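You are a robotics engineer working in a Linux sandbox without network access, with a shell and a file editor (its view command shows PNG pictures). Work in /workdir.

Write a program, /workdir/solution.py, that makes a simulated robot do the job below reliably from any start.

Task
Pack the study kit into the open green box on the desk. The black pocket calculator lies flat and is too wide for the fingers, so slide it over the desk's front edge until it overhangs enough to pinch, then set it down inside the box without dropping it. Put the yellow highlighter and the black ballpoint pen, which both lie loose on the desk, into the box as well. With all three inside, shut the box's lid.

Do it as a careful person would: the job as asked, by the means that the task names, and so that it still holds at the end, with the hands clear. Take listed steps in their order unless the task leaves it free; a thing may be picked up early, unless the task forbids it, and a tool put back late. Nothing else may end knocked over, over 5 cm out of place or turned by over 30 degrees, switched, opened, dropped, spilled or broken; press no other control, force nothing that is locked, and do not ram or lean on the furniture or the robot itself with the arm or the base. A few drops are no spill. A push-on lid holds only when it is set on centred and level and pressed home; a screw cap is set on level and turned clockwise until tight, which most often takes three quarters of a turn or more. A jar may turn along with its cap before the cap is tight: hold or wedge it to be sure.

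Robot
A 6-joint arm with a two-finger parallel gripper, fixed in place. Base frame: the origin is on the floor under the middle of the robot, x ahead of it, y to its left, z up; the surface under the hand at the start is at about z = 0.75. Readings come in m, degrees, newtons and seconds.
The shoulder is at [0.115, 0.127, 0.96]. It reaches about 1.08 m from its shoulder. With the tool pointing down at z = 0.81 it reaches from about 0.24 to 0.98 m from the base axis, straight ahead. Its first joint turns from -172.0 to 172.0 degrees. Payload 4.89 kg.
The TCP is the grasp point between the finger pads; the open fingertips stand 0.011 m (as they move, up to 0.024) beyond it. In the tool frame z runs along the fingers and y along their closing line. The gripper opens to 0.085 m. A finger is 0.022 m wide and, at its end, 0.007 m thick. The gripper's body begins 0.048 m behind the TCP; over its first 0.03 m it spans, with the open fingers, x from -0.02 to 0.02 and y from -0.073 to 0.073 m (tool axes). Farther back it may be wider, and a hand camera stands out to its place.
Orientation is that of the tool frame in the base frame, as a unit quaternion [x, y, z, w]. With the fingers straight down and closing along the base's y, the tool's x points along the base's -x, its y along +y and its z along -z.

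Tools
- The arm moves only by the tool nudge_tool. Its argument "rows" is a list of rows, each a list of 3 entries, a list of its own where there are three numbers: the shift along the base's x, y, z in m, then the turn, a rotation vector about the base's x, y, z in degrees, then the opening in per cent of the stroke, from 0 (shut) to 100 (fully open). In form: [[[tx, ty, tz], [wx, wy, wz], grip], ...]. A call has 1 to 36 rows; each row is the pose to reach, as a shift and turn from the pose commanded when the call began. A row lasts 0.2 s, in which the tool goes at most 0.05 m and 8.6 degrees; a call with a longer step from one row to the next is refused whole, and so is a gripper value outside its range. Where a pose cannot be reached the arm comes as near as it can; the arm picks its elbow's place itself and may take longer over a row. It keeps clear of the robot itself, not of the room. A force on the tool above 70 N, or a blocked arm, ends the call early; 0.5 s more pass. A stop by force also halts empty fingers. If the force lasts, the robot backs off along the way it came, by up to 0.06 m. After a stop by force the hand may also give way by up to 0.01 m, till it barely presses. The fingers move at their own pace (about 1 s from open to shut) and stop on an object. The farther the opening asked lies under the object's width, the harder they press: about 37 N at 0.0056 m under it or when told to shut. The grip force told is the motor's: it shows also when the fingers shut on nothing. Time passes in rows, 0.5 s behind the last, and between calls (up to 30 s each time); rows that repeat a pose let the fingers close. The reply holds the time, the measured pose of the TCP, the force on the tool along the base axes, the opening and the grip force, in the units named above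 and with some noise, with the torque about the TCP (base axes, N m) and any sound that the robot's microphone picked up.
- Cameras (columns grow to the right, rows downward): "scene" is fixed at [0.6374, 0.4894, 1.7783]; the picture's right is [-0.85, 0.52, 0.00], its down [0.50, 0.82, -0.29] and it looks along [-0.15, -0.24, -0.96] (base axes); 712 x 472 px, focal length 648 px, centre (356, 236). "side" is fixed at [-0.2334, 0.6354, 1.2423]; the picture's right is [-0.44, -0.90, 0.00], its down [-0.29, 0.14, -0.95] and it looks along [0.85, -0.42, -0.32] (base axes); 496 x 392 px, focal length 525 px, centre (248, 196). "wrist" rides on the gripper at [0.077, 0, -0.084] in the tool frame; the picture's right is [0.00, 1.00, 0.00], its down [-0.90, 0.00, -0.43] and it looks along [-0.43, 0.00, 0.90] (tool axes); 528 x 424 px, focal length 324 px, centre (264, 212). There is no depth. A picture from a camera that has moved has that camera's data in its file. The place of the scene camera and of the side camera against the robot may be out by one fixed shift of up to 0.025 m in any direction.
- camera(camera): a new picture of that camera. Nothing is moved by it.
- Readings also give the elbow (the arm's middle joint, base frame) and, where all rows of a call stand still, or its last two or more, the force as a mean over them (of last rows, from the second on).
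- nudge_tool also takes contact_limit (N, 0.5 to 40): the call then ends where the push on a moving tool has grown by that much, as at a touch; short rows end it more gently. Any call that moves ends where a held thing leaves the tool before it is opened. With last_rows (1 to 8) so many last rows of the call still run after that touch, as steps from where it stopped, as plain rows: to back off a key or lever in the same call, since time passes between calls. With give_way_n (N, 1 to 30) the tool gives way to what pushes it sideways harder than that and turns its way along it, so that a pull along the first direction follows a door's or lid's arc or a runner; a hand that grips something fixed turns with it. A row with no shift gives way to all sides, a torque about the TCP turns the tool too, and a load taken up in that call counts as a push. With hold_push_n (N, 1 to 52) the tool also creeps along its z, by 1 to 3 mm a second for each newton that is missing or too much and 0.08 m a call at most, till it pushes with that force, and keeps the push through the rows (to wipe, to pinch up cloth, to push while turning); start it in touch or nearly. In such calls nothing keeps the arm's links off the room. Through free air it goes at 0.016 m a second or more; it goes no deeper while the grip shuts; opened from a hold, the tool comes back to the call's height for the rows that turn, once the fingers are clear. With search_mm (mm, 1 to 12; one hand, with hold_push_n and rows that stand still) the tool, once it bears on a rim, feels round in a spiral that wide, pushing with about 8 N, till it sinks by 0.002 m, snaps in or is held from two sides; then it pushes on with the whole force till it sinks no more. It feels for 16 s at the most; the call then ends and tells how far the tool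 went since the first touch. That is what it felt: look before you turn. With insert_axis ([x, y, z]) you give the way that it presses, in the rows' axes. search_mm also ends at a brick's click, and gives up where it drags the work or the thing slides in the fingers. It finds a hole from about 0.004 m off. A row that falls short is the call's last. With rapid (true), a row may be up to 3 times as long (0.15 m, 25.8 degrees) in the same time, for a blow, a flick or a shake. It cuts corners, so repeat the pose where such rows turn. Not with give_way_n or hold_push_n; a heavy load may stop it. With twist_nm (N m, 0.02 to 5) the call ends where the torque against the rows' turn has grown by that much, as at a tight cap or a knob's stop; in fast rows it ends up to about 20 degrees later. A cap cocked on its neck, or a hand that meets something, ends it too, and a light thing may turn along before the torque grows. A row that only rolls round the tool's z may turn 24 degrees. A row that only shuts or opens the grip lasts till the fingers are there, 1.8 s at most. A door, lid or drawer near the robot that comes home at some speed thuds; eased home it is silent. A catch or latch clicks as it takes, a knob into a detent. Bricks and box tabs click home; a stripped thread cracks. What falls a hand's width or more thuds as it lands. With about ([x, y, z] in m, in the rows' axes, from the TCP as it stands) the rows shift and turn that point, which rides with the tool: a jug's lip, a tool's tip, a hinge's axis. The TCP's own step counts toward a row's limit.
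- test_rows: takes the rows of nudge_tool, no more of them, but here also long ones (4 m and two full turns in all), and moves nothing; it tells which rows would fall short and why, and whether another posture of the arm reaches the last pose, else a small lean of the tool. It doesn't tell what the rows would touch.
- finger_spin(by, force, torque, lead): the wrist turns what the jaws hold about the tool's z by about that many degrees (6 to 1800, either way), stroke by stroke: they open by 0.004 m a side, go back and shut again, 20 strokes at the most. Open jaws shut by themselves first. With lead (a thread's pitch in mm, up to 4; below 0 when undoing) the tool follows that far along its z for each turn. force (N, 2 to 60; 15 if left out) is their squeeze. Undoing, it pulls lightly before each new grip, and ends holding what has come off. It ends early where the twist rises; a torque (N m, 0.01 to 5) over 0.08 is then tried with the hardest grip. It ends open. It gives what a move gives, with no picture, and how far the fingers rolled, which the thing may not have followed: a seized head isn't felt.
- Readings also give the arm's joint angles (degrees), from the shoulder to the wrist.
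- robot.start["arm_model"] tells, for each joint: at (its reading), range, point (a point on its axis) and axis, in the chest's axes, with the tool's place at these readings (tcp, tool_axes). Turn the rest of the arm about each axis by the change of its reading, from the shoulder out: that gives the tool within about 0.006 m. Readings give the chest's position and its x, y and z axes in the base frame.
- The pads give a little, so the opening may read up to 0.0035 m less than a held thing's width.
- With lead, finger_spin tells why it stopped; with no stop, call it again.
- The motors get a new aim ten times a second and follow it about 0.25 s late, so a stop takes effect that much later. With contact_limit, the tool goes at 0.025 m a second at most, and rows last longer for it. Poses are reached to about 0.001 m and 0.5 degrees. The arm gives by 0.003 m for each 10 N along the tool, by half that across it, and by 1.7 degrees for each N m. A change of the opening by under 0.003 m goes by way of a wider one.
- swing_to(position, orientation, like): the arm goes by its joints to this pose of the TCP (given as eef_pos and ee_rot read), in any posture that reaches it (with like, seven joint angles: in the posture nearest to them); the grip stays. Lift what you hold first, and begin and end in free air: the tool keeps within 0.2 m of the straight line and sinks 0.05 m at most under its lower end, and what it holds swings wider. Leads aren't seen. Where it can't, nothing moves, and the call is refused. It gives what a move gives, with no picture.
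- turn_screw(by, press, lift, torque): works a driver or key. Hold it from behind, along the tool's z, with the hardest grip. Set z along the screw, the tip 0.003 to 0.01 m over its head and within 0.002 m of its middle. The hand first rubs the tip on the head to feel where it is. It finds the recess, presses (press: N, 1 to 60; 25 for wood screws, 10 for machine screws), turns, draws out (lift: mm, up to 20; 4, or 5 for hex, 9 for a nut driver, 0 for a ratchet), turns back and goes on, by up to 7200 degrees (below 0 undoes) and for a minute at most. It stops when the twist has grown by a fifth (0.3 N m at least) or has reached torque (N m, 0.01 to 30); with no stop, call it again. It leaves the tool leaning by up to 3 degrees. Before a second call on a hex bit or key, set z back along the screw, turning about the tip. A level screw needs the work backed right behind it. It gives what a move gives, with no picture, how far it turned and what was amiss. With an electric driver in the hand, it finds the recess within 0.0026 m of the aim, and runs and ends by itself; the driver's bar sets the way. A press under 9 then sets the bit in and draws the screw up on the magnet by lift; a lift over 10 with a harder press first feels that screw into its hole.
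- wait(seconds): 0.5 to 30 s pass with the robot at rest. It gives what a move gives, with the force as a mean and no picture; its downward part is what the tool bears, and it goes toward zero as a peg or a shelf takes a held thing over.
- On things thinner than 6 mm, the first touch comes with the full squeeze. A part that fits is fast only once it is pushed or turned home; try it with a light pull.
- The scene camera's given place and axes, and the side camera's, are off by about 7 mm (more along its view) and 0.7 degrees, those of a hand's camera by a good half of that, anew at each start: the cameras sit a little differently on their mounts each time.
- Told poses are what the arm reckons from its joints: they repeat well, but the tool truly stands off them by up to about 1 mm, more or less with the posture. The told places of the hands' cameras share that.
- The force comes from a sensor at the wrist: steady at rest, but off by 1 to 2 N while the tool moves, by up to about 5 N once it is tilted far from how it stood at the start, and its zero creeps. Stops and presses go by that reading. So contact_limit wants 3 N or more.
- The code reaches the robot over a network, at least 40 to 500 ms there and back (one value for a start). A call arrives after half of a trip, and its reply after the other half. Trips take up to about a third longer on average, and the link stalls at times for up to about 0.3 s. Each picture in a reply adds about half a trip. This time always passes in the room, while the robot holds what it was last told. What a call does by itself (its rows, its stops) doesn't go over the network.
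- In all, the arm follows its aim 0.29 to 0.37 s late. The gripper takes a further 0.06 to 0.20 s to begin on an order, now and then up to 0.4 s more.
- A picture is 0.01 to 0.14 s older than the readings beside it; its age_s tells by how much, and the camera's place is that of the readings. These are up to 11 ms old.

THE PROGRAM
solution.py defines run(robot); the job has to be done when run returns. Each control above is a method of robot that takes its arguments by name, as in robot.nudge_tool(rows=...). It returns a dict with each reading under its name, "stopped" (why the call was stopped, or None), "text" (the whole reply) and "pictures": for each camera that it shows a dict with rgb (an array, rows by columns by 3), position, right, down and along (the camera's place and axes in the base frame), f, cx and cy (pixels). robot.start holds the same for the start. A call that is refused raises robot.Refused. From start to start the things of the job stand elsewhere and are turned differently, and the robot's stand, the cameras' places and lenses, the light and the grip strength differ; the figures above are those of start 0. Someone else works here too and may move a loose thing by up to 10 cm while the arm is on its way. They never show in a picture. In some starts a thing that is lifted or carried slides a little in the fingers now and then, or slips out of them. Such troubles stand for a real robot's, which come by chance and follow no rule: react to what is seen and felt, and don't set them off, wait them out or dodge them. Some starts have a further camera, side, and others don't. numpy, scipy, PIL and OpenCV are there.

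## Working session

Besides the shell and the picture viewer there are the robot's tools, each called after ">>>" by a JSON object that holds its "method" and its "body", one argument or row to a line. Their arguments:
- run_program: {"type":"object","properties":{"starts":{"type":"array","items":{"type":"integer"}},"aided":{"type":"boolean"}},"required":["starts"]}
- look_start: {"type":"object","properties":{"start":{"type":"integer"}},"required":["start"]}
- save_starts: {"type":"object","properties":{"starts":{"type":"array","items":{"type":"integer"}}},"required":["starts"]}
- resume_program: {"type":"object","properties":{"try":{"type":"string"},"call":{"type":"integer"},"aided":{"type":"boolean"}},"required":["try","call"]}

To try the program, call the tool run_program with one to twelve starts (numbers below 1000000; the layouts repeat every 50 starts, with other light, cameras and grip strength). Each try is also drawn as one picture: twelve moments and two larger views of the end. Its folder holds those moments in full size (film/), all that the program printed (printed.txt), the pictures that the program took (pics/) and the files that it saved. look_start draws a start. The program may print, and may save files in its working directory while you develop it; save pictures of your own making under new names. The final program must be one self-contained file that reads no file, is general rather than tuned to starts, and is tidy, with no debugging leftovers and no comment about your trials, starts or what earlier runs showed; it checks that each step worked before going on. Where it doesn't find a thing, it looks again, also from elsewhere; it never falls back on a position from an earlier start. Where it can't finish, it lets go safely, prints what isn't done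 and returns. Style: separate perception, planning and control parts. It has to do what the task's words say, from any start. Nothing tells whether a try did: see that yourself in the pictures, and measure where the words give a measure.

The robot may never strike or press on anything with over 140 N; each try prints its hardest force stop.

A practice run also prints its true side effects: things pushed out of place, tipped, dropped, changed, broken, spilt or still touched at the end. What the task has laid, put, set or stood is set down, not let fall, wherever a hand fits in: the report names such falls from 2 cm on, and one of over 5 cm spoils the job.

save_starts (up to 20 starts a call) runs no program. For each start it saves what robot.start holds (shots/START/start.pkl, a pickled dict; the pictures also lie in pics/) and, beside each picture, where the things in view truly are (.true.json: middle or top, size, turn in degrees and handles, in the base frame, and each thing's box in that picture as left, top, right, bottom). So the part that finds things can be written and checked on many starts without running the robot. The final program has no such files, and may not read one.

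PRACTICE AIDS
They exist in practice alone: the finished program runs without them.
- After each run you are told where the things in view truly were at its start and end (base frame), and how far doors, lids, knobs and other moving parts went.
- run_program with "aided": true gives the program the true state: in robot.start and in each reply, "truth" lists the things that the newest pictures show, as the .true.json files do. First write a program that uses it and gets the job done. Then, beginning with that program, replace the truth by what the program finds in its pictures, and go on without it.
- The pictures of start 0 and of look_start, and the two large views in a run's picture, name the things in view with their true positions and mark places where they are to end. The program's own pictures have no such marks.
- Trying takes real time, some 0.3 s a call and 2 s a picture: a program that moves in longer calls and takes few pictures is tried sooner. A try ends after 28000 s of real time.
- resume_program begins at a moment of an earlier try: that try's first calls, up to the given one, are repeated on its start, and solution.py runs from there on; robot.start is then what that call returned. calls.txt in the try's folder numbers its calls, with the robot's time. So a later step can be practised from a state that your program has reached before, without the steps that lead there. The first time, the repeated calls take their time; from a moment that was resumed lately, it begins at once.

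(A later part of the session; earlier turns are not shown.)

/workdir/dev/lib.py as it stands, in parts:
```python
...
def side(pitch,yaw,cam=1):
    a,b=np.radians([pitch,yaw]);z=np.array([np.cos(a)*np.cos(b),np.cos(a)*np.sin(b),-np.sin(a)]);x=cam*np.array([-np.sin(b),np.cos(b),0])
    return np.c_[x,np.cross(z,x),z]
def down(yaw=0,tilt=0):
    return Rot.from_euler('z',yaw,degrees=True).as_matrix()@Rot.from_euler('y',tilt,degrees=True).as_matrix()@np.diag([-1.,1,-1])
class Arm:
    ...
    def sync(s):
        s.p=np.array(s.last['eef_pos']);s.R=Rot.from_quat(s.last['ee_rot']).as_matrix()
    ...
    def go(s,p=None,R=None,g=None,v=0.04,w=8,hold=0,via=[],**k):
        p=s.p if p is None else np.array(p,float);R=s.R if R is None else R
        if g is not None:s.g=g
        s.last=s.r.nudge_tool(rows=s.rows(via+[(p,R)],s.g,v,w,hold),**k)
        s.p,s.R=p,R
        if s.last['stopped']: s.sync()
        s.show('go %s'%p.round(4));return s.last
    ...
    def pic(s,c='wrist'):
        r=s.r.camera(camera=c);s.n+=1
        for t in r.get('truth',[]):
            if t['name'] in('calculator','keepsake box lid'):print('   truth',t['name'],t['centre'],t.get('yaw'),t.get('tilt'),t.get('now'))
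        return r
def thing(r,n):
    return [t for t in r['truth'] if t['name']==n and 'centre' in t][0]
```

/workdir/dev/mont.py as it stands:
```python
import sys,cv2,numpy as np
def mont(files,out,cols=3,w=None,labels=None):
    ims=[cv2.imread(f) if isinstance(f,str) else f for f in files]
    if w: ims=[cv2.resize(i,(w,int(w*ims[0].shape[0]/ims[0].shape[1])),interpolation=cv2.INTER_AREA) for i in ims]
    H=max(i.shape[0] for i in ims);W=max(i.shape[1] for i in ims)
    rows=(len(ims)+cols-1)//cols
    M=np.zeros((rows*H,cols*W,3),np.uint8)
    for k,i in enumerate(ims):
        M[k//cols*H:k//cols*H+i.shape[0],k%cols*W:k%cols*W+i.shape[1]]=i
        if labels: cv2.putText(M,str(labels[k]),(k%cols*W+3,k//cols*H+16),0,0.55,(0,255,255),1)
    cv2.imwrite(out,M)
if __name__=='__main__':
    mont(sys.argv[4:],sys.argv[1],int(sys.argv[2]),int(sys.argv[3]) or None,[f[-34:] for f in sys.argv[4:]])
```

>>> {"method": "run_program", "body": {
  "starts": [0],
  "aided": true
}}

```text
start 0: the program ran to its end; ended at 32 s after 33 calls; force stops 0; side effects: none; picture: runs/003_start0/film.png
truly, at the start (base frame, m): calculator middle [0.543, 0.22, 0.756], turned 43.0 degrees; keepsake box top [0.555, 0.453, 0.753], turned 180.0 degrees; highlighter middle [0.595, 0.053, 0.757], turned -90.0 degrees; keepsake box middle [0.555, 0.453, 0.788], turned -90.0 degrees; ballpoint pen middle [0.602, -0.097, 0.754], turned -90.0 degrees; keepsake box lid middle [0.656, 0.453, 0.896], turned to 105.0 degrees (shut 0.0, open 105.0); left mouse button middle [0.786, -0.132, 0.783], slid to -0.0 (shut 0.0, open 0.001); computer mouse middle [0.765, -0.15, 0.771], turned -76.0 degrees; phone stand plate middle [0.867, -0.245, 0.841], turned to -0.0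 degrees (shut 0.0, open 50.0); fan rotor middle [0.474, -0.372, 0.838], turned to -0.0 degrees (shut 0.0, open 360.0); mouse mat middle [0.795, -0.152, 0.751], turned -90.0 degrees
truly, at the end (base frame, m): calculator middle [0.441, 0.218, 0.756], turned 30.0 degrees; keepsake box top [0.555, 0.453, 0.753], turned 180.0 degrees; highlighter middle [0.595, 0.053, 0.757], turned -90.0 degrees; keepsake box middle [0.555, 0.453, 0.788], turned -90.0 degrees; ballpoint pen middle [0.602, -0.097, 0.754], turned -90.0 degrees; keepsake box lid middle [0.656, 0.453, 0.896], turned to 105.0 degrees (shut 0.0, open 105.0); laptop stand middle [0.805, 0.258, 0.797], turned -90.0 degrees; laptop middle [0.811, 0.258, 0.821], turned -90.0 degrees
truly, parts that move: keepsake box lid turns from 0 (shut) to 105 (open) degrees: 105 at the start, 105 to 105 on the way, 105 at the end; left mouse button slides from 0 (shut) to 1 (open) mm: -0 at the start, -0 to -0 on the way, -0 at the end; phone stand plate turns from 0 (shut) to 50 (open) degrees: -0 at the start, -0 to -0 on the way, -0 at the end; fan rotor turns from 0 (shut) to 360 (open) degrees: -0 at the start, -0 to -0 on the way, -0 at the end; laptop lid turns from 0 (shut) to 114 (open) degrees: 114 at the start, 114 to 114 on the way, 114 at the end; laptop power button slides from 0 (shut) to 2 (open) mm: -0 at the start, -0 to -0 on the way, -0 at the end
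ne 105.0
   truth calculator [0.458, 0.22, 0.756] 43.0 0 None
   truth keepsake box lid [0.656, 0.453, 0.896] None None 105.0
   truth calculator [0.458, 0.22, 0.756] 43.0 0 None
   truth keepsake box lid [0.656, 0.453, 0.896] None None 105.0
go [0.45 0.15 1.1 ] t 23.2 [0.4493, 0.1502, 1.0985] F [-0.7, 0.3, 0.8] M [-0.05, -0.1, -0.02] w 0.0511 0.0 q [2.2, -13.0, 0.0, 107.9, 94.9, 89.6, 91.9] None None
swing t 27.9 [0.4995, 0.15, 1.1] F [-1.1, -0.5, 1.8] M [0.04, 0.12, 0.11] w 0.0511 0.1 q [4.2, -17.1, 0.0, 120.4, -6.7, -93.9, -88.5] None None
   truth calculator [0.458, 0.22, 0.756] 43.0 0 None
   truth keepsake box lid [0.656, 0.453, 0.896] None None 105.0
   truth calculator [0.458, 0.22, 0.756] 43.0 0 None
   truth keepsake box lid [0.656, 0.453, 0.896] None None 105.0
go [0.42 0.22 0.9 ] t 30.1 [0.42, 0.2202, 0.8998] F [-1.4, -0.2, 0.9] M [0.0, 0.08, 0.11] w 0.0511 0.0 q [29.4, 12.6, 0.0, 149.8, 72.0, -119.4, -89.8] None None
0.1 would fall short: row 1, 2, 3, 4, 5, 6, 7, 8 (row 1: the arm would meet the robot's body; short by 0.069 m and 0.0 degrees; no clear posture reaches the last pose from here; it does with the tool turned by [0.0, 0.0, -30.0] degrees about the base axes)
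0.14 would fall short: row 1, 2, 3, 4, 5, 6, 7, 8 (row 1: the arm would meet the robot's body; short by 0.032 m and 0.0 degrees; no clear posture reaches the last pose from here; it does with the tool turned by [0.0, -30.0, 0.0] degrees about the base axes)
0.18 would fall short: row 2, 3, 4, 5, 6, 7, 8 (row 2: the arm would meet the robot's body; short by 0.015 m and 0.0 degrees; no clear posture reaches the last pose from here; it does with the tool turned by [0.0, 15.0, 0.0] degrees about the base axes)
0.22 would fall short: row 6, 7, 8 (row 6: the arm would meet the robot's body; short by 0.005 m and 0.0 degrees; no clear posture reaches the last pose from here; it does with the tool turned by [0.0, 15.0, 0.0] degrees about the base axes)
0.26 every row is in reach
go [0.37  0.22  0.756] t 32.1 [0.3701, 0.22, 0.7562] F [-1.6, 0.6, 0.9] M [0.0, 0.06, -0.01] w 0.0511 0.1 q [37.2, 52.4, 0.0, 150.0, 112.3, -127.1, -89.9] None None
   truth calculator [0.44, 0.218, 0.756] 30.0 3 None
   truth keepsake box lid [0.656, 0.453, 0.896] None None 105.0
   truth calculator [0.441, 0.218, 0.756] 30.0 0 None
   truth keepsake box lid [0.656, 0.453, 0.896] None None 105.0
   truth calculator [0.441, 0.218, 0.756] 30.0 0 None
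   truth keepsake box lid [0.656, 0.453, 0.896] None None 105.0
```

```bash
cd /workdir; R=runs/003_start0; head -c 5500 $R/printed.txt; ls $R $R/pics | grep -v json | tr '\n' ' '; python3 dev/mont.py dev/m1.png 4 480 $R/pics/*_wrist.png $R/pics/*_side.png
```

```text
go [0.5 0.2 1.1] t 2.6 [0.4993, 0.2007, 1.0999] F [0.0, -0.2, 0.0] M [0.0, 0.0, -0.02] w 0.0851 0.0 q [7.7, 1.9, 0.0, 92.5, 84.6, 88.5, 7.7] None None
time: 2.6
eef_pos: [0.4993, 0.2007, 1.0999]
ee_rot: [0.001, 0.996, 0.001, -0.085]
contact_force: [0.0, -0.2, 0.0]
moment: [0.0, 0.0, -0.02]
grip_width: 0.0851
grip_force: 0.0
joint angles: [7.7, 1.9, 0.0, 92.5, 84.6, 88.5, 7.7]
elbow: [0.0731, 0.0089, 1.3849]
joints allow a turn about the tool's z of: [160.0, -180.0]
chest position: [-0.0001, -0.0001, 0.9599]
chest axes: [[1.0, 0.0001, 0.0], [-0.0001, 1.0, 0.0], [0.0, 0.0, 1.0]] dict_keys(['stopped', 'text', 'time', 'eef_pos', 'ee_rot', 'contact_force', 'moment', 'grip_width', 'grip_force', 'joint angles', 'elbow', "joints allow a turn about the tool's z of", 'chest position', 'chest axes', 'truth', 'pictures']) dict_keys([])
   truth calculator [0.543, 0.22, 0.756] 43.0 0 None
   truth keepsake box lid [0.656, 0.453, 0.896] None None 105.0
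taken
go [0.543 0.22  0.9  ] t 4.6 [0.5427, 0.2201, 0.9002] F [0.2, -0.3, 0.6] M [0.04, 0.01, -0.01] w 0.0511 0.1 q [9.8, 13.2, 0.0, 112.9, 125.9, 89.9, -33.3] None None
   truth calculator [0.543, 0.22, 0.756] 43.0 0 None
   truth keepsake box lid [0.656, 0.453, 0.896] None None 105.0
go [0.543 0.22  0.795] t 6.4 [0.5426, 0.22, 0.7955] F [-0.6, 0.2, 0.9] M [-0.03, -0.08, -0.01] w 0.0511 0.0 q [9.8, 24.1, 0.0, 118.2, 142.3, 89.9, -33.2] None None
   truth calculator [0.543, 0.22, 0.756] 43.0 0 None
   truth keepsake box lid [0.656, 0.453, 0.896] None None 105.0
go [0.543 0.22  0.77 ] t 8.8 [0.5426, 0.22, 0.7824] F [-0.8, 0.0, 1.1] M [0.0, -0.09, -0.01] w 0.0511 0.1 q [9.8, 25.7, 0.0, 118.5, 144.2, 89.9, -33.2] stopped in row 9: the force on the tool changed by as much as was asked; the commanded pose now lies on the row's line, as far along as the tool got None
time: 8.8
eef_pos: [0.5426, 0.22, 0.7824]
ee_rot: [-0.367, 0.93, 0.001, 0.0]
contact_force: [-0.8, 0.0, 1.1]
moment: [0.0, -0.09, -0.01]
grip_width: 0.0511
grip_force: 0.1
joint angles: [9.8, 25.7, 0.0, 118.5, 144.2, 89.9, -33.2]
elbow: [0.2411, 0.0379, 1.3428]
joints allow a turn about the tool's z of: [200.0, -140.0]
chest position: [-0.0001, -0.0001, 0.9599]
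chest axes: [[1.0, 0.0, 0.0], [0.0, 1.0, 0.0], [0.0, 0.0, 1.0]]
stopped in row 9: the force on the tool changed by as much as was asked; the commanded pose now lies on the row's line, as far along as the tool got
go [0.5426 0.22   0.7824] t 10.1 [0.5426, 0.22, 0.7824] F [-0.8, 0.2, 1.0] M [-0.04, -0.1, -0.02] w 0.0511 0.1 q [9.8, 25.7, 0.0, 118.5, 144.2, 89.9, -33.2] None None
go [0.5426 0.22   0.7824] t 12.6 [0.5427, 0.2199, 0.7824] F [-1.4, -0.3, 5.9] M [-0.03, -0.04, 0.0] w 0.0511 0.6 q [9.8, 25.8, 0.0, 118.5, 144.3, 90.0, -33.2] None None
time: 12.6
eef_pos: [0.5427, 0.2199, 0.7824]
ee_rot: [-0.367, 0.93, 0.0, 0.0]
contact_force: [-1.4, -0.3, 5.9]
mean force: [-1.5, -0.12, 5.4]
moment: [-0.03, -0.04, 0.0]
grip_width: 0.0511
grip_force: 0.6
joint angles: [9.8, 25.8, 0.0, 118.5, 144.3, 90.0, -33.2]
elbow: [0.2411, 0.0379, 1.3428]
joints allow a turn about the tool's z of: [200.0, -140.0]
chest position: [-0.0002, -0.0001, 0.9599]
chest axes: [[1.0, 0.0, 0.0001], [0.0, 1.0, 0.0], [-0.0001, 0.0, 1.0]]
   truth calculator [0.543, 0.22, 0.756] 43.0 0 None
   truth keepsake box lid [0.656, 0.453, 0.896] None None 105.0
   truth calculator [0.543, 0.22, 0.756] 43.0 0 None
   truth keepsake box lid [0.656, 0.453, 0.896] None None 105.0
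go [0.5427 0.2199 0.7824] t 15.8 [0.5431, 0.2201, 0.7823] F [-0.2, 0.4, 6.9] M [-0.08, -0.04, 0.09] w 0.0517 0.9 q [9.9, 25.8, 0.0, 118.5, 144.3, 90.0, 10.0] None None
   truth calculator [0.543, 0.22, 0.756] 43.0 0 None
   truth keepsake box lid [0.656, 0.453, 0.896] None None 105.0
go [0.4581 0.2201 0.7823] t 18.4 [0.4588, 0.2198, 0.7826] F [1.9, -0.3, 6.8] M [0.0, 0.0, -0.01] w 0.0517 1.0 q [11.8, 18.7, 0.0, 130.9, 149.8, 90.0, 12.0] None None
   truth calculator [0.459, 0.22, 0.756] 43.0 0 None
   truth keepsake box lid [0.656, 0.453, 0.896] None None 105.0
go [0.4588 0.2198 0.8826] t 19.8 [0.4572, 0.2199, 0.8809] F [-0.7, -0.5, 0.9] M [0.07, -0.1, -0.01] w 0.0511 0.0 q [11.8, 5.5, 0.0, 126.1, 131.7, 90.0, 12.0] None None
   truth calculator [0.458, 0.22, 0.756] 43.0 0 None
   truth keepsake box lid [0.656, 0.453, 0.896] None None 105.0
   truth calculator [0.458, 0.22, 0.756] 43.0 0 None
   truth keepsake box lid [0.656, 0.453, 0.896] None None 105.0
   truth calculator [0.458, 0.22, 0.756] 43.0 0 None
   truth keepsake box lid [0.656, 0.453, 0.896] None None 105.0
go [0.45 0.15 1.1 ] t 23.2 [0.4493, 0.1502, 1.0985] F [-0.7, 0.3, 0.8] M [-0.05, -0.1, -0.02] w 0.0511 0.0 q [2.2, -13.0, 0.0, 107.9, 94.9, 89.6, 91.9] None None
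swing t 27.9 [0.4995, 0.15, 1.1] F [-1.1, -0.5, 1.8] M [0.04, 0.12, 0.11] w 0.0511 0.1 q [4.2, -17.1, 0.0, 120.4, -6.7, -93.9, -88.5] None None
   truth calculator [0.458, 0.22, 0.756] 43.0 0 None
   truth keepsake box lid [0.656, 0.453, 0.896] None None 105.0
   truth calculator [0.458, 0.22, 0.756] 43.0 0 None
   truth keepsake box lid [0.656, 0.453, 0.896] None None 105.0
go [0.42 0.22 0.9 ] t 30.1 [0.42, 0.2202, 0.8998] F [-1.4, -0.2, 0.9] M [0.0, 0.08, 0.11] w 0.0511 0.0 q [29.4, 12.6, 0.0, 149.8, 72.0, -119.4, -89.8] None None
0.1 would fall short: row 1, 2, 3, 4, 5, 6, 7, 8 (row 1: the arm would meet the robot's body; short by 0.069 m and 0.0 degrees; no clear posture reaches the last pose from here; it does with the tool turned by [0.0, 0.0, -30.0] degrees about the base axes)
0.14 would faruns/003_start0: calls.txt film film.png pics printed.txt solution.py  runs/003_start0/pics: 000_scene.png 000_side.png 000_wrist.png 002_wrist.png 004_wrist.png 007_wrist.png 012_wrist.png 013_side.png 015_wrist.png 018_wrist.png 020_wrist.png 021_side.png 022_scene.png 026_side.png 027_scene.png 035_wrist.png 036_side.png 037_scene.png 
```

View /workdir/runs/003_start0/film.png

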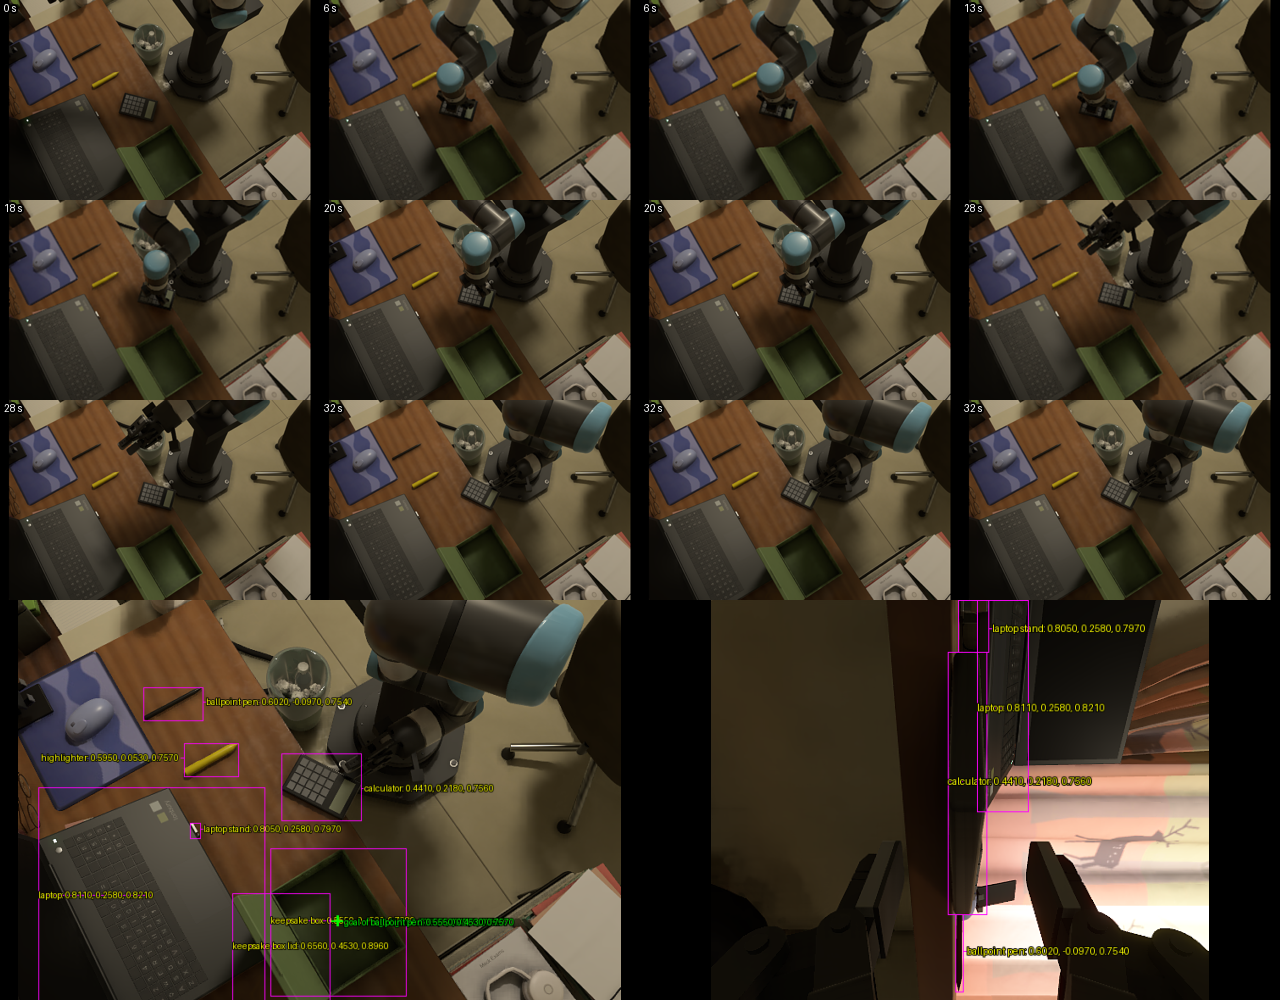

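View /workdir/dev/m1.png

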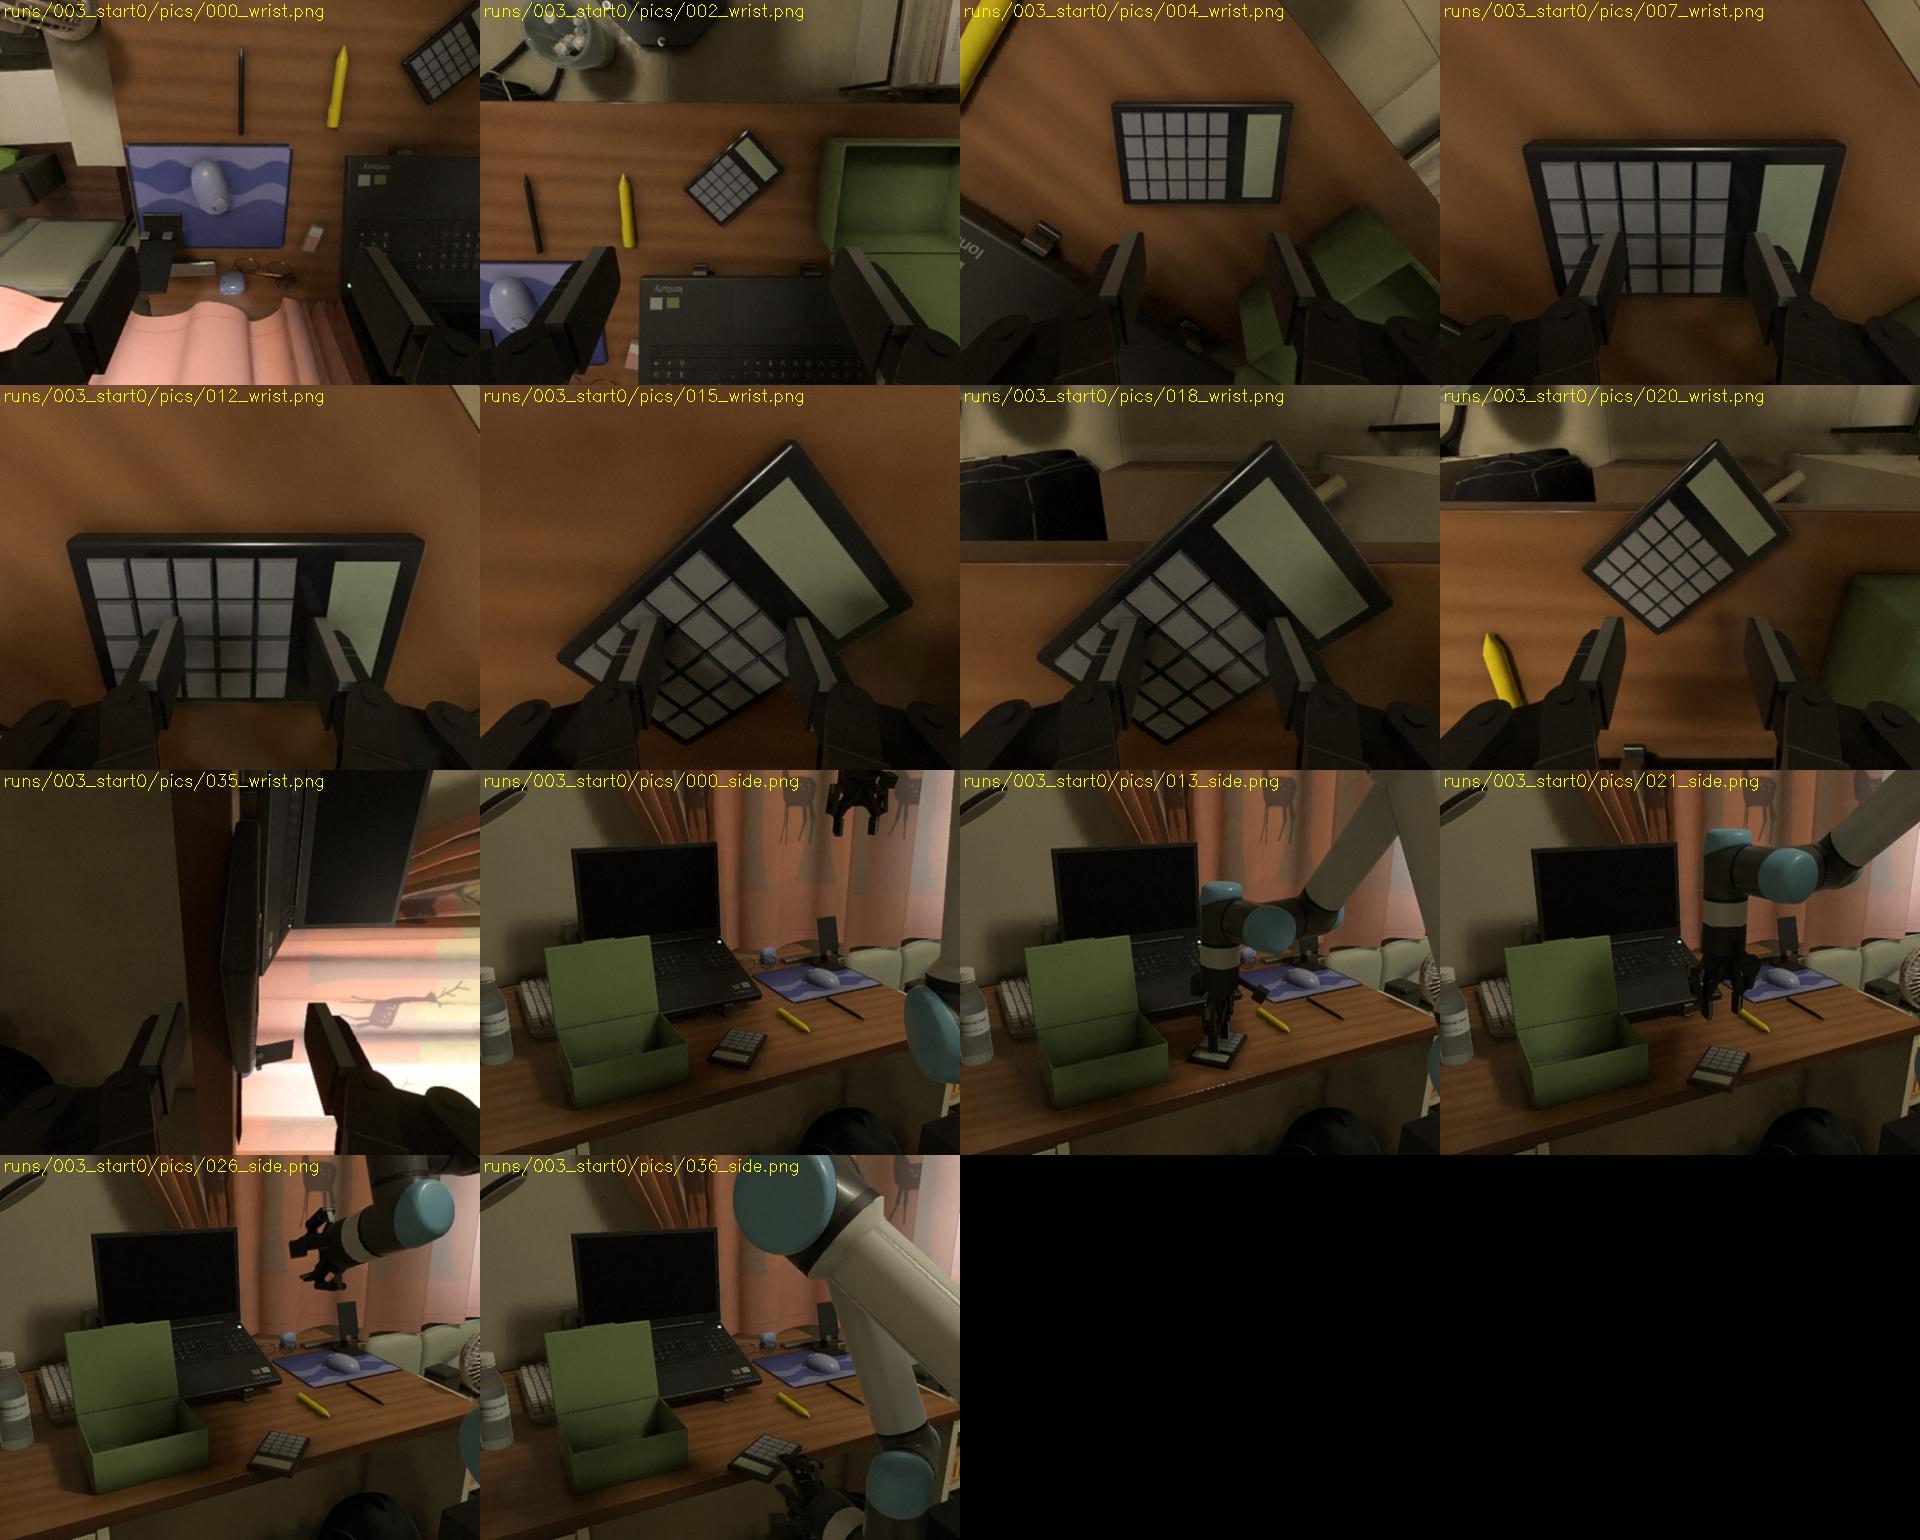

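```bash
cd /workdir; cat /workdir/dev/lib.py - > /workdir/solution.py <<'E'
def run(robot):
    a=Arm(robot)
    c=thing(robot.start,'calculator');c0=np.array(c['centre']);yaw=c['yaw']
    a.go([c0[0],c0[1],0.9],down(yaw),g=100)
    a.go([c0[0],c0[1],0.782],hold=1)
    r=a.go([c0[0],c0[1],0.765],v=0.002,contact_limit=4)
    for F,dy in((4,-20),(8,-20),(14,-20)):
        a.go(hold=6,hold_push_n=F);a.sync()
        yaw+=dy
        r=a.go(R=down(yaw),w=3,hold_push_n=F);a.pic();a.sync()
    a.go(a.p+[0,0,0.25])
    # lid
    H=np.array([0.63,0.453,0.826])
    def e(l,r=0.15): return H+r*np.array([-np.cos(np.radians(l)),0,np.sin(np.radians(l))])
    R=side(60,0)
    a.go(e(105)+[-0.04,0,0.07],R,g=70);a.pic()
    a.go(e(105,0.15),v=0.01);a.pic();a.pic('side')
    l0=105
    for l in(90,75,60,45,30,15):
        a.go(e(l),via=[(e(k),R) for k in np.arange(l0-3,l,-3)]);l0=l;a.pic()
    a.pic('side')
    for k in range(5):
        a.go(a.p+[-0.005,0,0],v=0.002);a.pic()
    a.pic('side')
    a.go(a.p+[-0.05,0,0.05],v=0.005);a.pic();a.pic('side')
E
```

```text
(no output)
```

>>> {"method": "run_program", "body": {
  "starts": [0],
  "aided": true
}}

```text
start 0: the program ran to its end; ended at 49 s after 45 calls; force stops 0; side effects: none; picture: runs/004_start0/film.png
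truly, at the start (base frame, m): calculator middle [0.543, 0.22, 0.756], turned 43.0 degrees; keepsake box top [0.555, 0.453, 0.753], turned 180.0 degrees; highlighter middle [0.595, 0.053, 0.757], turned -90.0 degrees; keepsake box middle [0.555, 0.453, 0.788], turned -90.0 degrees; ballpoint pen middle [0.602, -0.097, 0.754], turned -90.0 degrees; keepsake box lid middle [0.656, 0.453, 0.896], turned to 105.0 degrees (shut 0.0, open 105.0); left mouse button middle [0.786, -0.132, 0.783], slid to -0.0 (shut 0.0, open 0.001); computer mouse middle [0.765, -0.15, 0.771], turned -76.0 degrees; phone stand plate middle [0.867, -0.245, 0.841], turned to -0.0 degrees (shut 0.0, open 50.0); fan rotor middle [0.474, -0.372, 0.838], turned to -0.0 degrees (shut 0.0, open 360.0); mouse mat middle [0.795, -0.152, 0.751], turned -90.0 degrees
truly, at the end (base frame, m): calculator middle [0.543, 0.22, 0.756], turned -7.0 degrees; highlighter middle [0.595, 0.053, 0.757], turned -90.0 degrees; keepsake box middle [0.589, 0.453, 0.788], turned -91.0 degrees; ballpoint pen middle [0.602, -0.097, 0.754], turned -90.0 degrees; keepsake box lid middle [0.589, 0.453, 0.833], turned to -0.0 degrees (shut 0.0, open 105.0); lid middle [0.716, 0.655, 0.923], turned -90.0 degrees; water bottle middle [0.716, 0.655, 0.839], turned -90.0 degrees; enter key middle [0.792, 0.532, 0.774], slid to -0.0 (shut 0.0, open 0.003)
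truly, parts that move: keepsake box lid turns from 0 (shut) to 105 (open) degrees: 105 at the start, -0 to 105 on the way, -0 at the end; left mouse button slides from 0 (shut) to 1 (open) mm: -0 at the start, -0 to -0 on the way, -0 at the end; phone stand plate turns from 0 (shut) to 50 (open) degrees: -0 at the start, -0 to -0 on the way, -0 at the end; fan rotor turns from 0 (shut) to 360 (open) degrees: -0 at the start, -0 to -0 on the way, -0 at the end; laptop power button slides from 0 (shut) to 2 (open) mm: -0 at the start, -0 to -0 on the way, -0 at the end; laptop lid turns from 0 (shut) to 114 (open) degrees: 114 at the start, 114 to 114 on the way, 114 at the end; lamp head turns from 0 (shut) to 60 (open) degrees: 0 at the start, 0 to 0 on the way, 0 at the end; space key slides from 0 (shut) to 3 (open) mm: -0 at the start, -0 to -0 on the way, -0 at the end
.6, 108.8, 127.3] None None
   truth calculator [0.543, 0.22, 0.756] -7.0 0 None
   truth keepsake box lid [0.589, 0.453, 0.833] None None -0.0
go [0.4851 0.453  0.8648] t 37.7 [0.4833, 0.4526, 0.8592] F [-1.1, -0.9, 1.4] M [0.14, -0.08, 0.08] w 0.0593 0.0 q [41.9, 27.1, 0.0, 114.8, 165.0, 109.3, 128.4] None None
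   truth calculator [0.543, 0.22, 0.756] -7.0 0 None
   truth keepsake box lid [0.589, 0.453, 0.833] None None -0.0
   truth calculator [0.543, 0.22, 0.756] -7.0 0 None
   truth keepsake box lid [0.589, 0.453, 0.833] None None -0.0
go [0.4801 0.453  0.8648] t 39.2 [0.4792, 0.4531, 0.8595] F [-0.1, -1.1, 1.7] M [0.15, 0.08, 0.09] w 0.0593 0.1 q [42.2, 26.8, 0.0, 115.1, 165.0, 109.4, 128.7] None None
   truth calculator [0.543, 0.22, 0.756] -7.0 0 None
   truth keepsake box lid [0.589, 0.453, 0.833] None None -0.0
go [0.4751 0.453  0.8648] t 40.6 [0.4738, 0.4524, 0.8594] F [-0.7, -0.7, 0.8] M [0.09, -0.07, 0.06] w 0.0593 0.1 q [42.6, 26.5, 0.0, 115.7, 165.1, 109.5, 129.1] None None
   truth calculator [0.543, 0.22, 0.756] -7.0 0 None
   truth keepsake box lid [0.589, 0.453, 0.833] None None -0.0
go [0.4701 0.453  0.8648] t 42.0 [0.4686, 0.4526, 0.8593] F [-0.8, -0.8, 0.2] M [0.13, -0.11, 0.07] w 0.0593 0.0 q [43.0, 26.2, 0.0, 116.1, 165.2, 109.7, 129.5] None None
   truth calculator [0.543, 0.22, 0.756] -7.0 0 None
   truth keepsake box lid [0.589, 0.453, 0.833] None None -0.0
go [0.4651 0.453  0.8648] t 43.4 [0.4642, 0.4532, 0.8595] F [-0.5, -0.2, 0.6] M [0.05, -0.05, 0.02] w 0.0593 0.1 q [43.4, 26.0, 0.0, 116.5, 165.2, 109.8, 129.8] None None
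   truth calculator [0.543, 0.22, 0.756] -7.0 0 None
   truth keepsake box lid [0.589, 0.453, 0.833] None None -0.0
go [0.4601 0.453  0.8648] t 44.8 [0.4589, 0.4529, 0.8593] F [-1.0, -0.6, 0.8] M [0.09, -0.11, 0.05] w 0.0593 0.1 q [43.7, 25.7, 0.0, 117.0, 165.3, 110.0, 130.2] None None
   truth calculator [0.543, 0.22, 0.756] -7.0 0 None
   truth keepsake box lid [0.589, 0.453, 0.833] None None -0.0
   truth calculator [0.543, 0.22, 0.756] -7.0 0 None
   truth keepsake box lid [0.589, 0.453, 0.833] None None -0.0
go [0.4101 0.453  0.9148] t 48.7 [0.4089, 0.4522, 0.9095] F [-0.8, -0.6, 0.6] M [0.09, -0.08, 0.05] w 0.0593 0.1 q [47.8, 16.9, 0.0, 119.3, 157.4, 111.5, 134.2] None None
   truth calculator [0.543, 0.22, 0.756] -7.0 0 None
   truth keepsake box lid [0.589, 0.453, 0.833] None None -0.0
   truth calculator [0.543, 0.22, 0.756] -7.0 0 None
   truth keepsake box lid [0.589, 0.453, 0.833] None None -0.0
```

```bash
cd /workdir; R=runs/004_start0; sed 's/ q \[[^]]*\]//' $R/printed.txt | head -52 | cut -c1-260 | grep -v "calculator.*-7.0"; python3 dev/mont.py dev/m1.png 4 400 $(ls $R/pics/*_wrist.png | sed -n '5,8p')  $(ls $R/pics/*_side.png | head -4)
```

```text
go [0.543 0.22  0.9  ] t 2.9 [0.5421, 0.2199, 0.9001] F [0.2, -0.1, 0.5] M [0.0, 0.02, 0.0] w 0.0851 0.0 None None
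go [0.543 0.22  0.782] t 4.4 [0.5428, 0.2201, 0.7822] F [-0.3, -0.4, 1.2] M [0.06, -0.06, -0.01] w 0.0851 0.1 None None
go [0.543 0.22  0.765] t 6.4 [0.5427, 0.2204, 0.7725] F [-0.9, 0.2, 1.4] M [-0.01, -0.15, -0.01] w 0.0851 0.1 stopped in row 7: the force on the tool changed by as much as was asked; the commanded pose now lies on the row's line, as far along as the tool got N
go [0.5427 0.2204 0.7725] t 8.5 [0.5428, 0.2204, 0.7725] F [-1.1, 0.4, 3.7] M [-0.06, -0.1, -0.01] w 0.0851 0.5 None None
go [0.5428 0.2204 0.7725] t 10.6 [0.5429, 0.2202, 0.7725] F [0.0, -0.7, 3.6] M [0.02, -0.02, 0.08] w 0.0851 0.5 None None
   truth calculator [0.543, 0.219, 0.756] 32.0 0 None
   truth keepsake box lid [0.656, 0.453, 0.896] None None 105.0
go [0.5429 0.2202 0.7725] t 12.8 [0.5429, 0.2202, 0.7725] F [-1.0, -0.3, 6.4] M [0.02, -0.02, 0.05] w 0.0851 0.0 None None
go [0.5429 0.2202 0.7725] t 14.9 [0.5432, 0.2203, 0.7725] F [-0.2, 0.0, 6.5] M [0.02, 0.06, 0.13] w 0.0851 0.0 None None
   truth calculator [0.543, 0.22, 0.756] 13.0 0 None
   truth keepsake box lid [0.656, 0.453, 0.896] None None 105.0
go [0.5432 0.2203 0.7725] t 17.1 [0.5432, 0.2204, 0.7724] F [-2.5, -0.4, 14.0] M [-0.03, 0.12, 0.13] w 0.0857 0.9 None None
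go [0.5432 0.2204 0.7724] t 19.2 [0.544, 0.2202, 0.7723] F [-0.4, 0.1, 15.6] M [-0.04, 0.03, 0.27] w 0.0857 0.8 None None
   truth keepsake box lid [0.656, 0.453, 0.896] None None 105.0
go [0.544  0.2202 1.0223] t 21.4 [0.5422, 0.2196, 1.0176] F [-0.6, -0.1, 0.8] M [0.01, -0.07, -0.02] w 0.0851 0.1 None None
go [0.6288 0.453  1.0409] t 24.1 [0.6281, 0.4532, 1.0356] F [-0.7, -0.8, 0.9] M [0.12, -0.04, 0.07] w 0.0593 0.0 None None
   truth keepsake box lid [0.656, 0.453, 0.896] None None 105.0
go [0.6688 0.453  0.9709] t 26.7 [0.6673, 0.453, 0.9654] F [-1.1, -0.1, 1.3] M [0.02, -0.08, 0.01] w 0.0593 0.0 None None
   truth keepsake box lid [0.656, 0.453, 0.896] None None 105.0
   truth keepsake box lid [0.656, 0.453, 0.896] None None 105.0
go [0.63  0.453 0.976] t 28.6 [0.6293, 0.4529, 0.972] F [0.9, -2.0, 4.3] M [0.12, -0.09, 0.05] w 0.0597 1.7 None None
   truth keepsake box lid [0.651, 0.453, 0.898] None None 100.7
go [0.5912 0.453  0.9709] t 30.4 [0.5896, 0.453, 0.9746] F [-1.2, 0.1, 16.2] M [0.0, -0.61, 0.02] w 0.0612 6.5 None None
   truth keepsake box lid [0.632, 0.453, 0.901] None None 85.7
go [0.555  0.453  0.9559] t 32.2 [0.5534, 0.4524, 0.9509] F [-1.4, -1.0, 2.0] M [0.04, -0.12, -0.01] w 0.0593 0.0 None None
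   truth keepsake box lid [0.629, 0.453, 0.886] None None 32.5
go [0.5239 0.453  0.9321] t 34.0 [0.5222, 0.4529, 0.9274] F [-1.7, -0.9, 1.9] M [0.13, -0.09, 0.09] w 0.0593 0.1 None None
   truth keepsake box lid [0.614, 0.453, 0.874] None None 16.1
go [0.5001 0.453  0.901 ] t 35.9 [0.4991, 0.4526, 0.8954] F [-0.9, -0.8, 1.1] M [0.11, -0.07, 0.08] w 0.0593 0.1 None None
   truth keepsake box lid [0.589, 0.453, 0.833] None None -0.0
go [0.4851 0.453  0.8648] t 37.7 [0.4833, 0.4526, 0.8592] F [-1.1, -0.9, 1.4] M [0.14, -0.08, 0.08] w 0.0593 0.0 None None
   truth keepsake box lid [0.589, 0.453, 0.833] None None -0.0
   truth keepsake box lid [0.589, 0.453, 0.833] None None -0.0
go [0.4801 0.453  0.8648] t 39.2 [0.4792, 0.4531, 0.8595] F [-0.1, -1.1, 1.7] M [0.15, 0.08, 0.09] w 0.0593 0.1 None None
   truth keepsake box lid [0.589, 0.453, 0.833] None None -0.0
go [0.4751 0.453  0.8648] t 40.6 [0.4738, 0.4524, 0.8594] F [-0.7, -0.7, 0.8] M [0.09, -0.07, 0.06] w 0.0593 0.1 None None
   truth keepsake box lid [0.589, 0.453, 0.833] None None -0.0
go [0.4701 0.453  0.8648] t 42.0 [0.4686, 0.4526, 0.8593] F [-0.8, -0.8, 0.2] M [0.13, -0.11, 0.07] w 0.0593 0.0 None None
```

View /workdir/dev/m1.png

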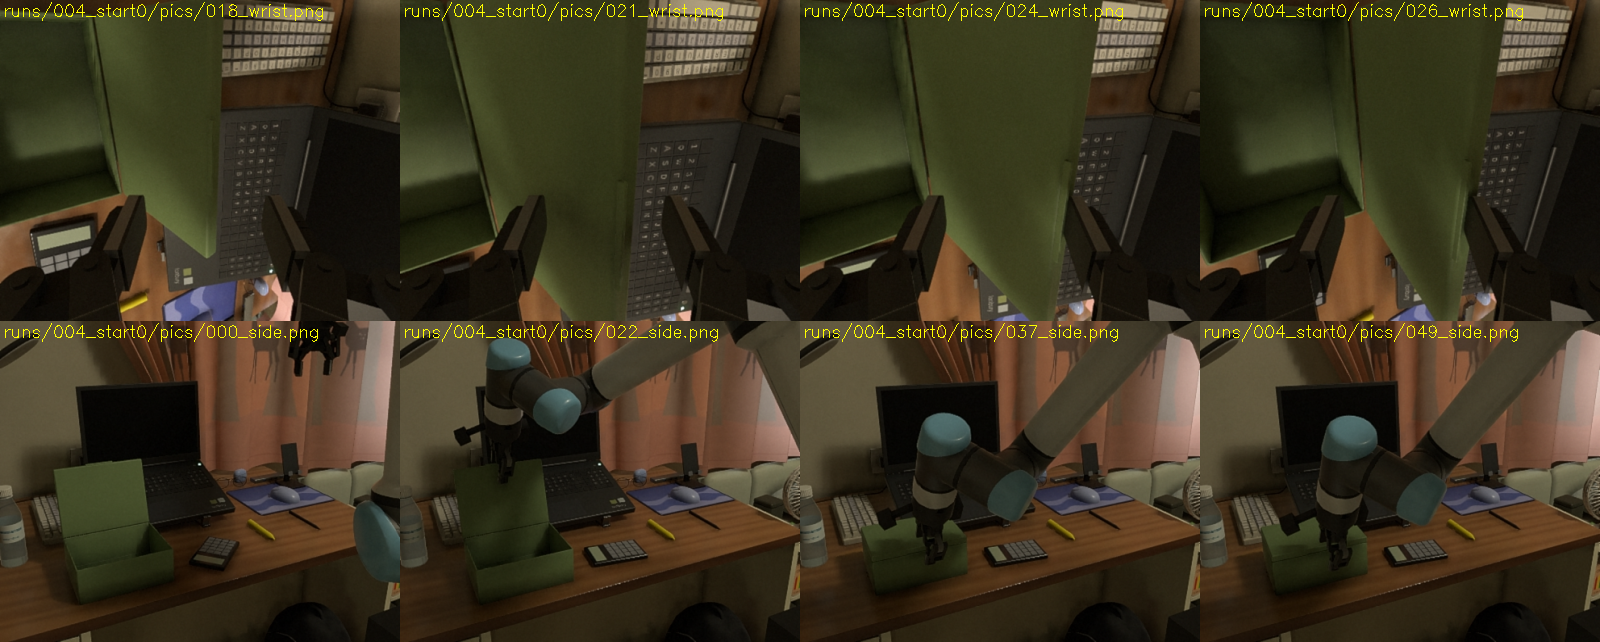

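```bash
cd /workdir; R=runs/004_start0; ls $R/film; ls $R/pics | grep -v json | tr '\n' ' '; for k in 024 026 028 031 034; do python3 - <<E
import json,glob
for f in glob.glob('$R/pics/$k*true.json'):
    for t in json.load(open(f))['things']:
        if 'box' in t['name']: print(f[-20:],t)
E
done; python3 dev/mont.py dev/m1.png 3 500 $(ls $R/pics/*_wrist.png | sed -n '9,11p')  $(ls $R/film/*.png | sed -n '7,9p')
```

```text
00_0s.png
01_6s.png
02_13s.png
03_13s.png
04_19s.png
05_27s.png
06_32s.png
07_38s.png
08_43s.png
09_43s.png
10_49s.png
11_49s.png
000_scene.png 000_side.png 000_wrist.png 007_wrist.png 011_wrist.png 015_wrist.png 018_wrist.png 021_wrist.png 022_side.png 024_wrist.png 026_wrist.png 029_wrist.png 031_wrist.png 033_wrist.png 036_wrist.png 037_side.png 039_wrist.png 041_wrist.png 043_wrist.png 046_wrist.png 048_wrist.png 049_side.png 052_wrist.png 053_side.png 
```

View /workdir/dev/m1.png

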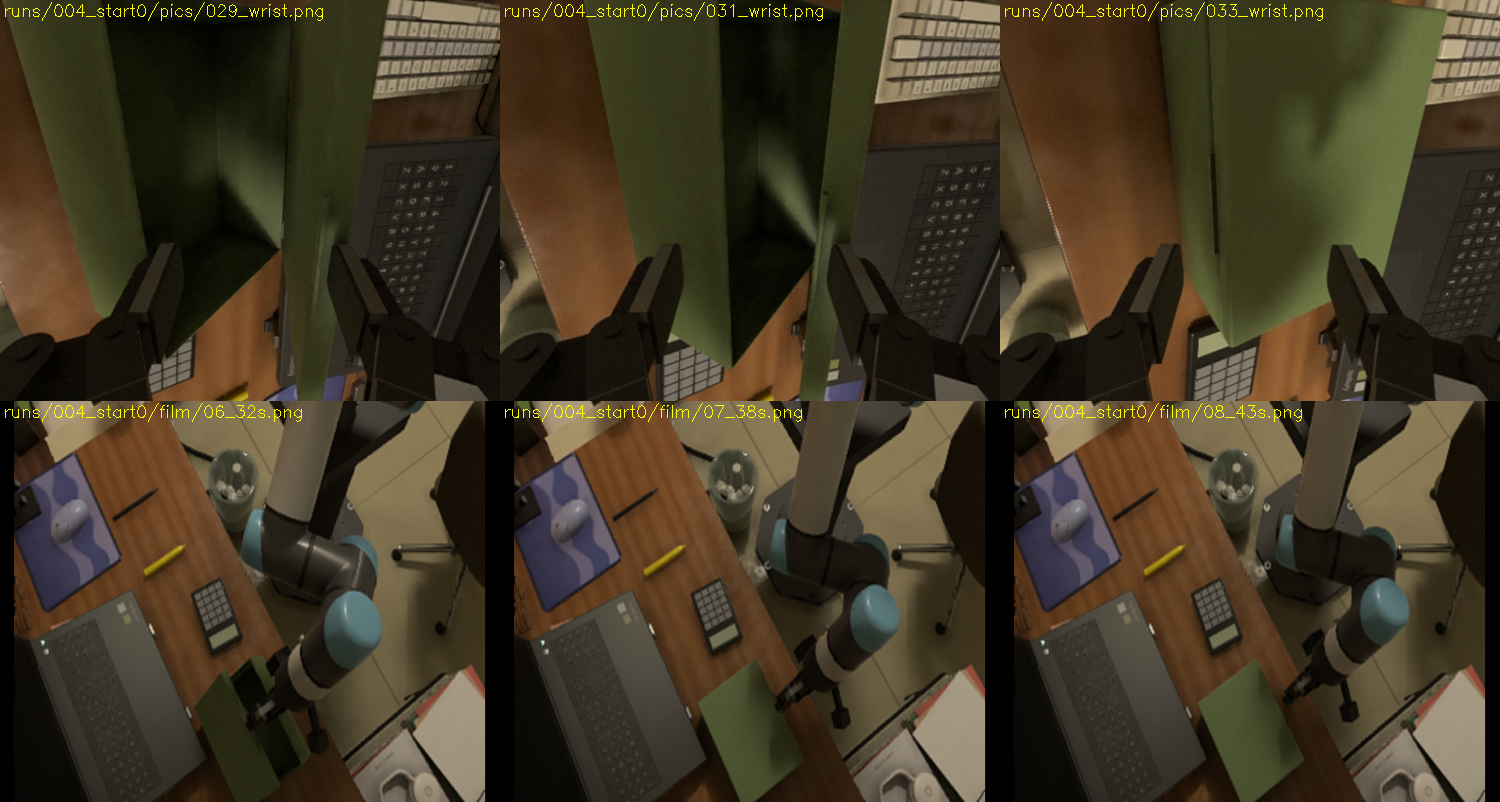

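```bash
cd /workdir; cat /workdir/dev/lib.py - > /workdir/solution.py <<'E'
def run(robot):
    a=Arm(robot);a.show=lambda t:None
    D={}
    def shot(n,p,R):
        a.go(p,R,hold=2);r=robot.camera(camera='wrist');D[n]=r;return r
    r=shot('survey',[0.47,0.2,1.17],down(0))
    c=np.array(thing(r,'calculator')['centre']);b=np.array(thing(r,'keepsake box')['centre'])
    h=np.array(thing(r,'highlighter')['centre']);p=np.array(thing(robot.start,'ballpoint pen')['centre'])
    shot('c1',[c[0],c[1],1.05],down(80))
    shot('c2',[c[0],c[1],1.05],down(-80))
    shot('c3',[c[0],c[1],0.88],down(-60))
    shot('c4',[c[0],c[1],0.88],down(60))
    shot('c5',[c[0]+0.03,c[1],1.0],down(0,20))
    shot('b1',[b[0]-0.06,b[1],1.05],down(0))
    shot('b2',[b[0]-0.01,b[1],1.05],down(0,15))
    shot('b3',[b[0],b[1],1.03],down(90))
    shot('h',[h[0],h[1],0.90],down(0))
    shot('p',[p[0],p[1],0.90],down(0))
    shot('p2',[p[0],p[1],0.82],down(0))
    D['start']=robot.start
    pickle.dump(D,open('data.pkl','wb'))
    print(robot.test_rows(rows=[[[0,0,0.1],[0,0,0],50]]).keys(),r.keys())
E
```

```text
(no output)
```

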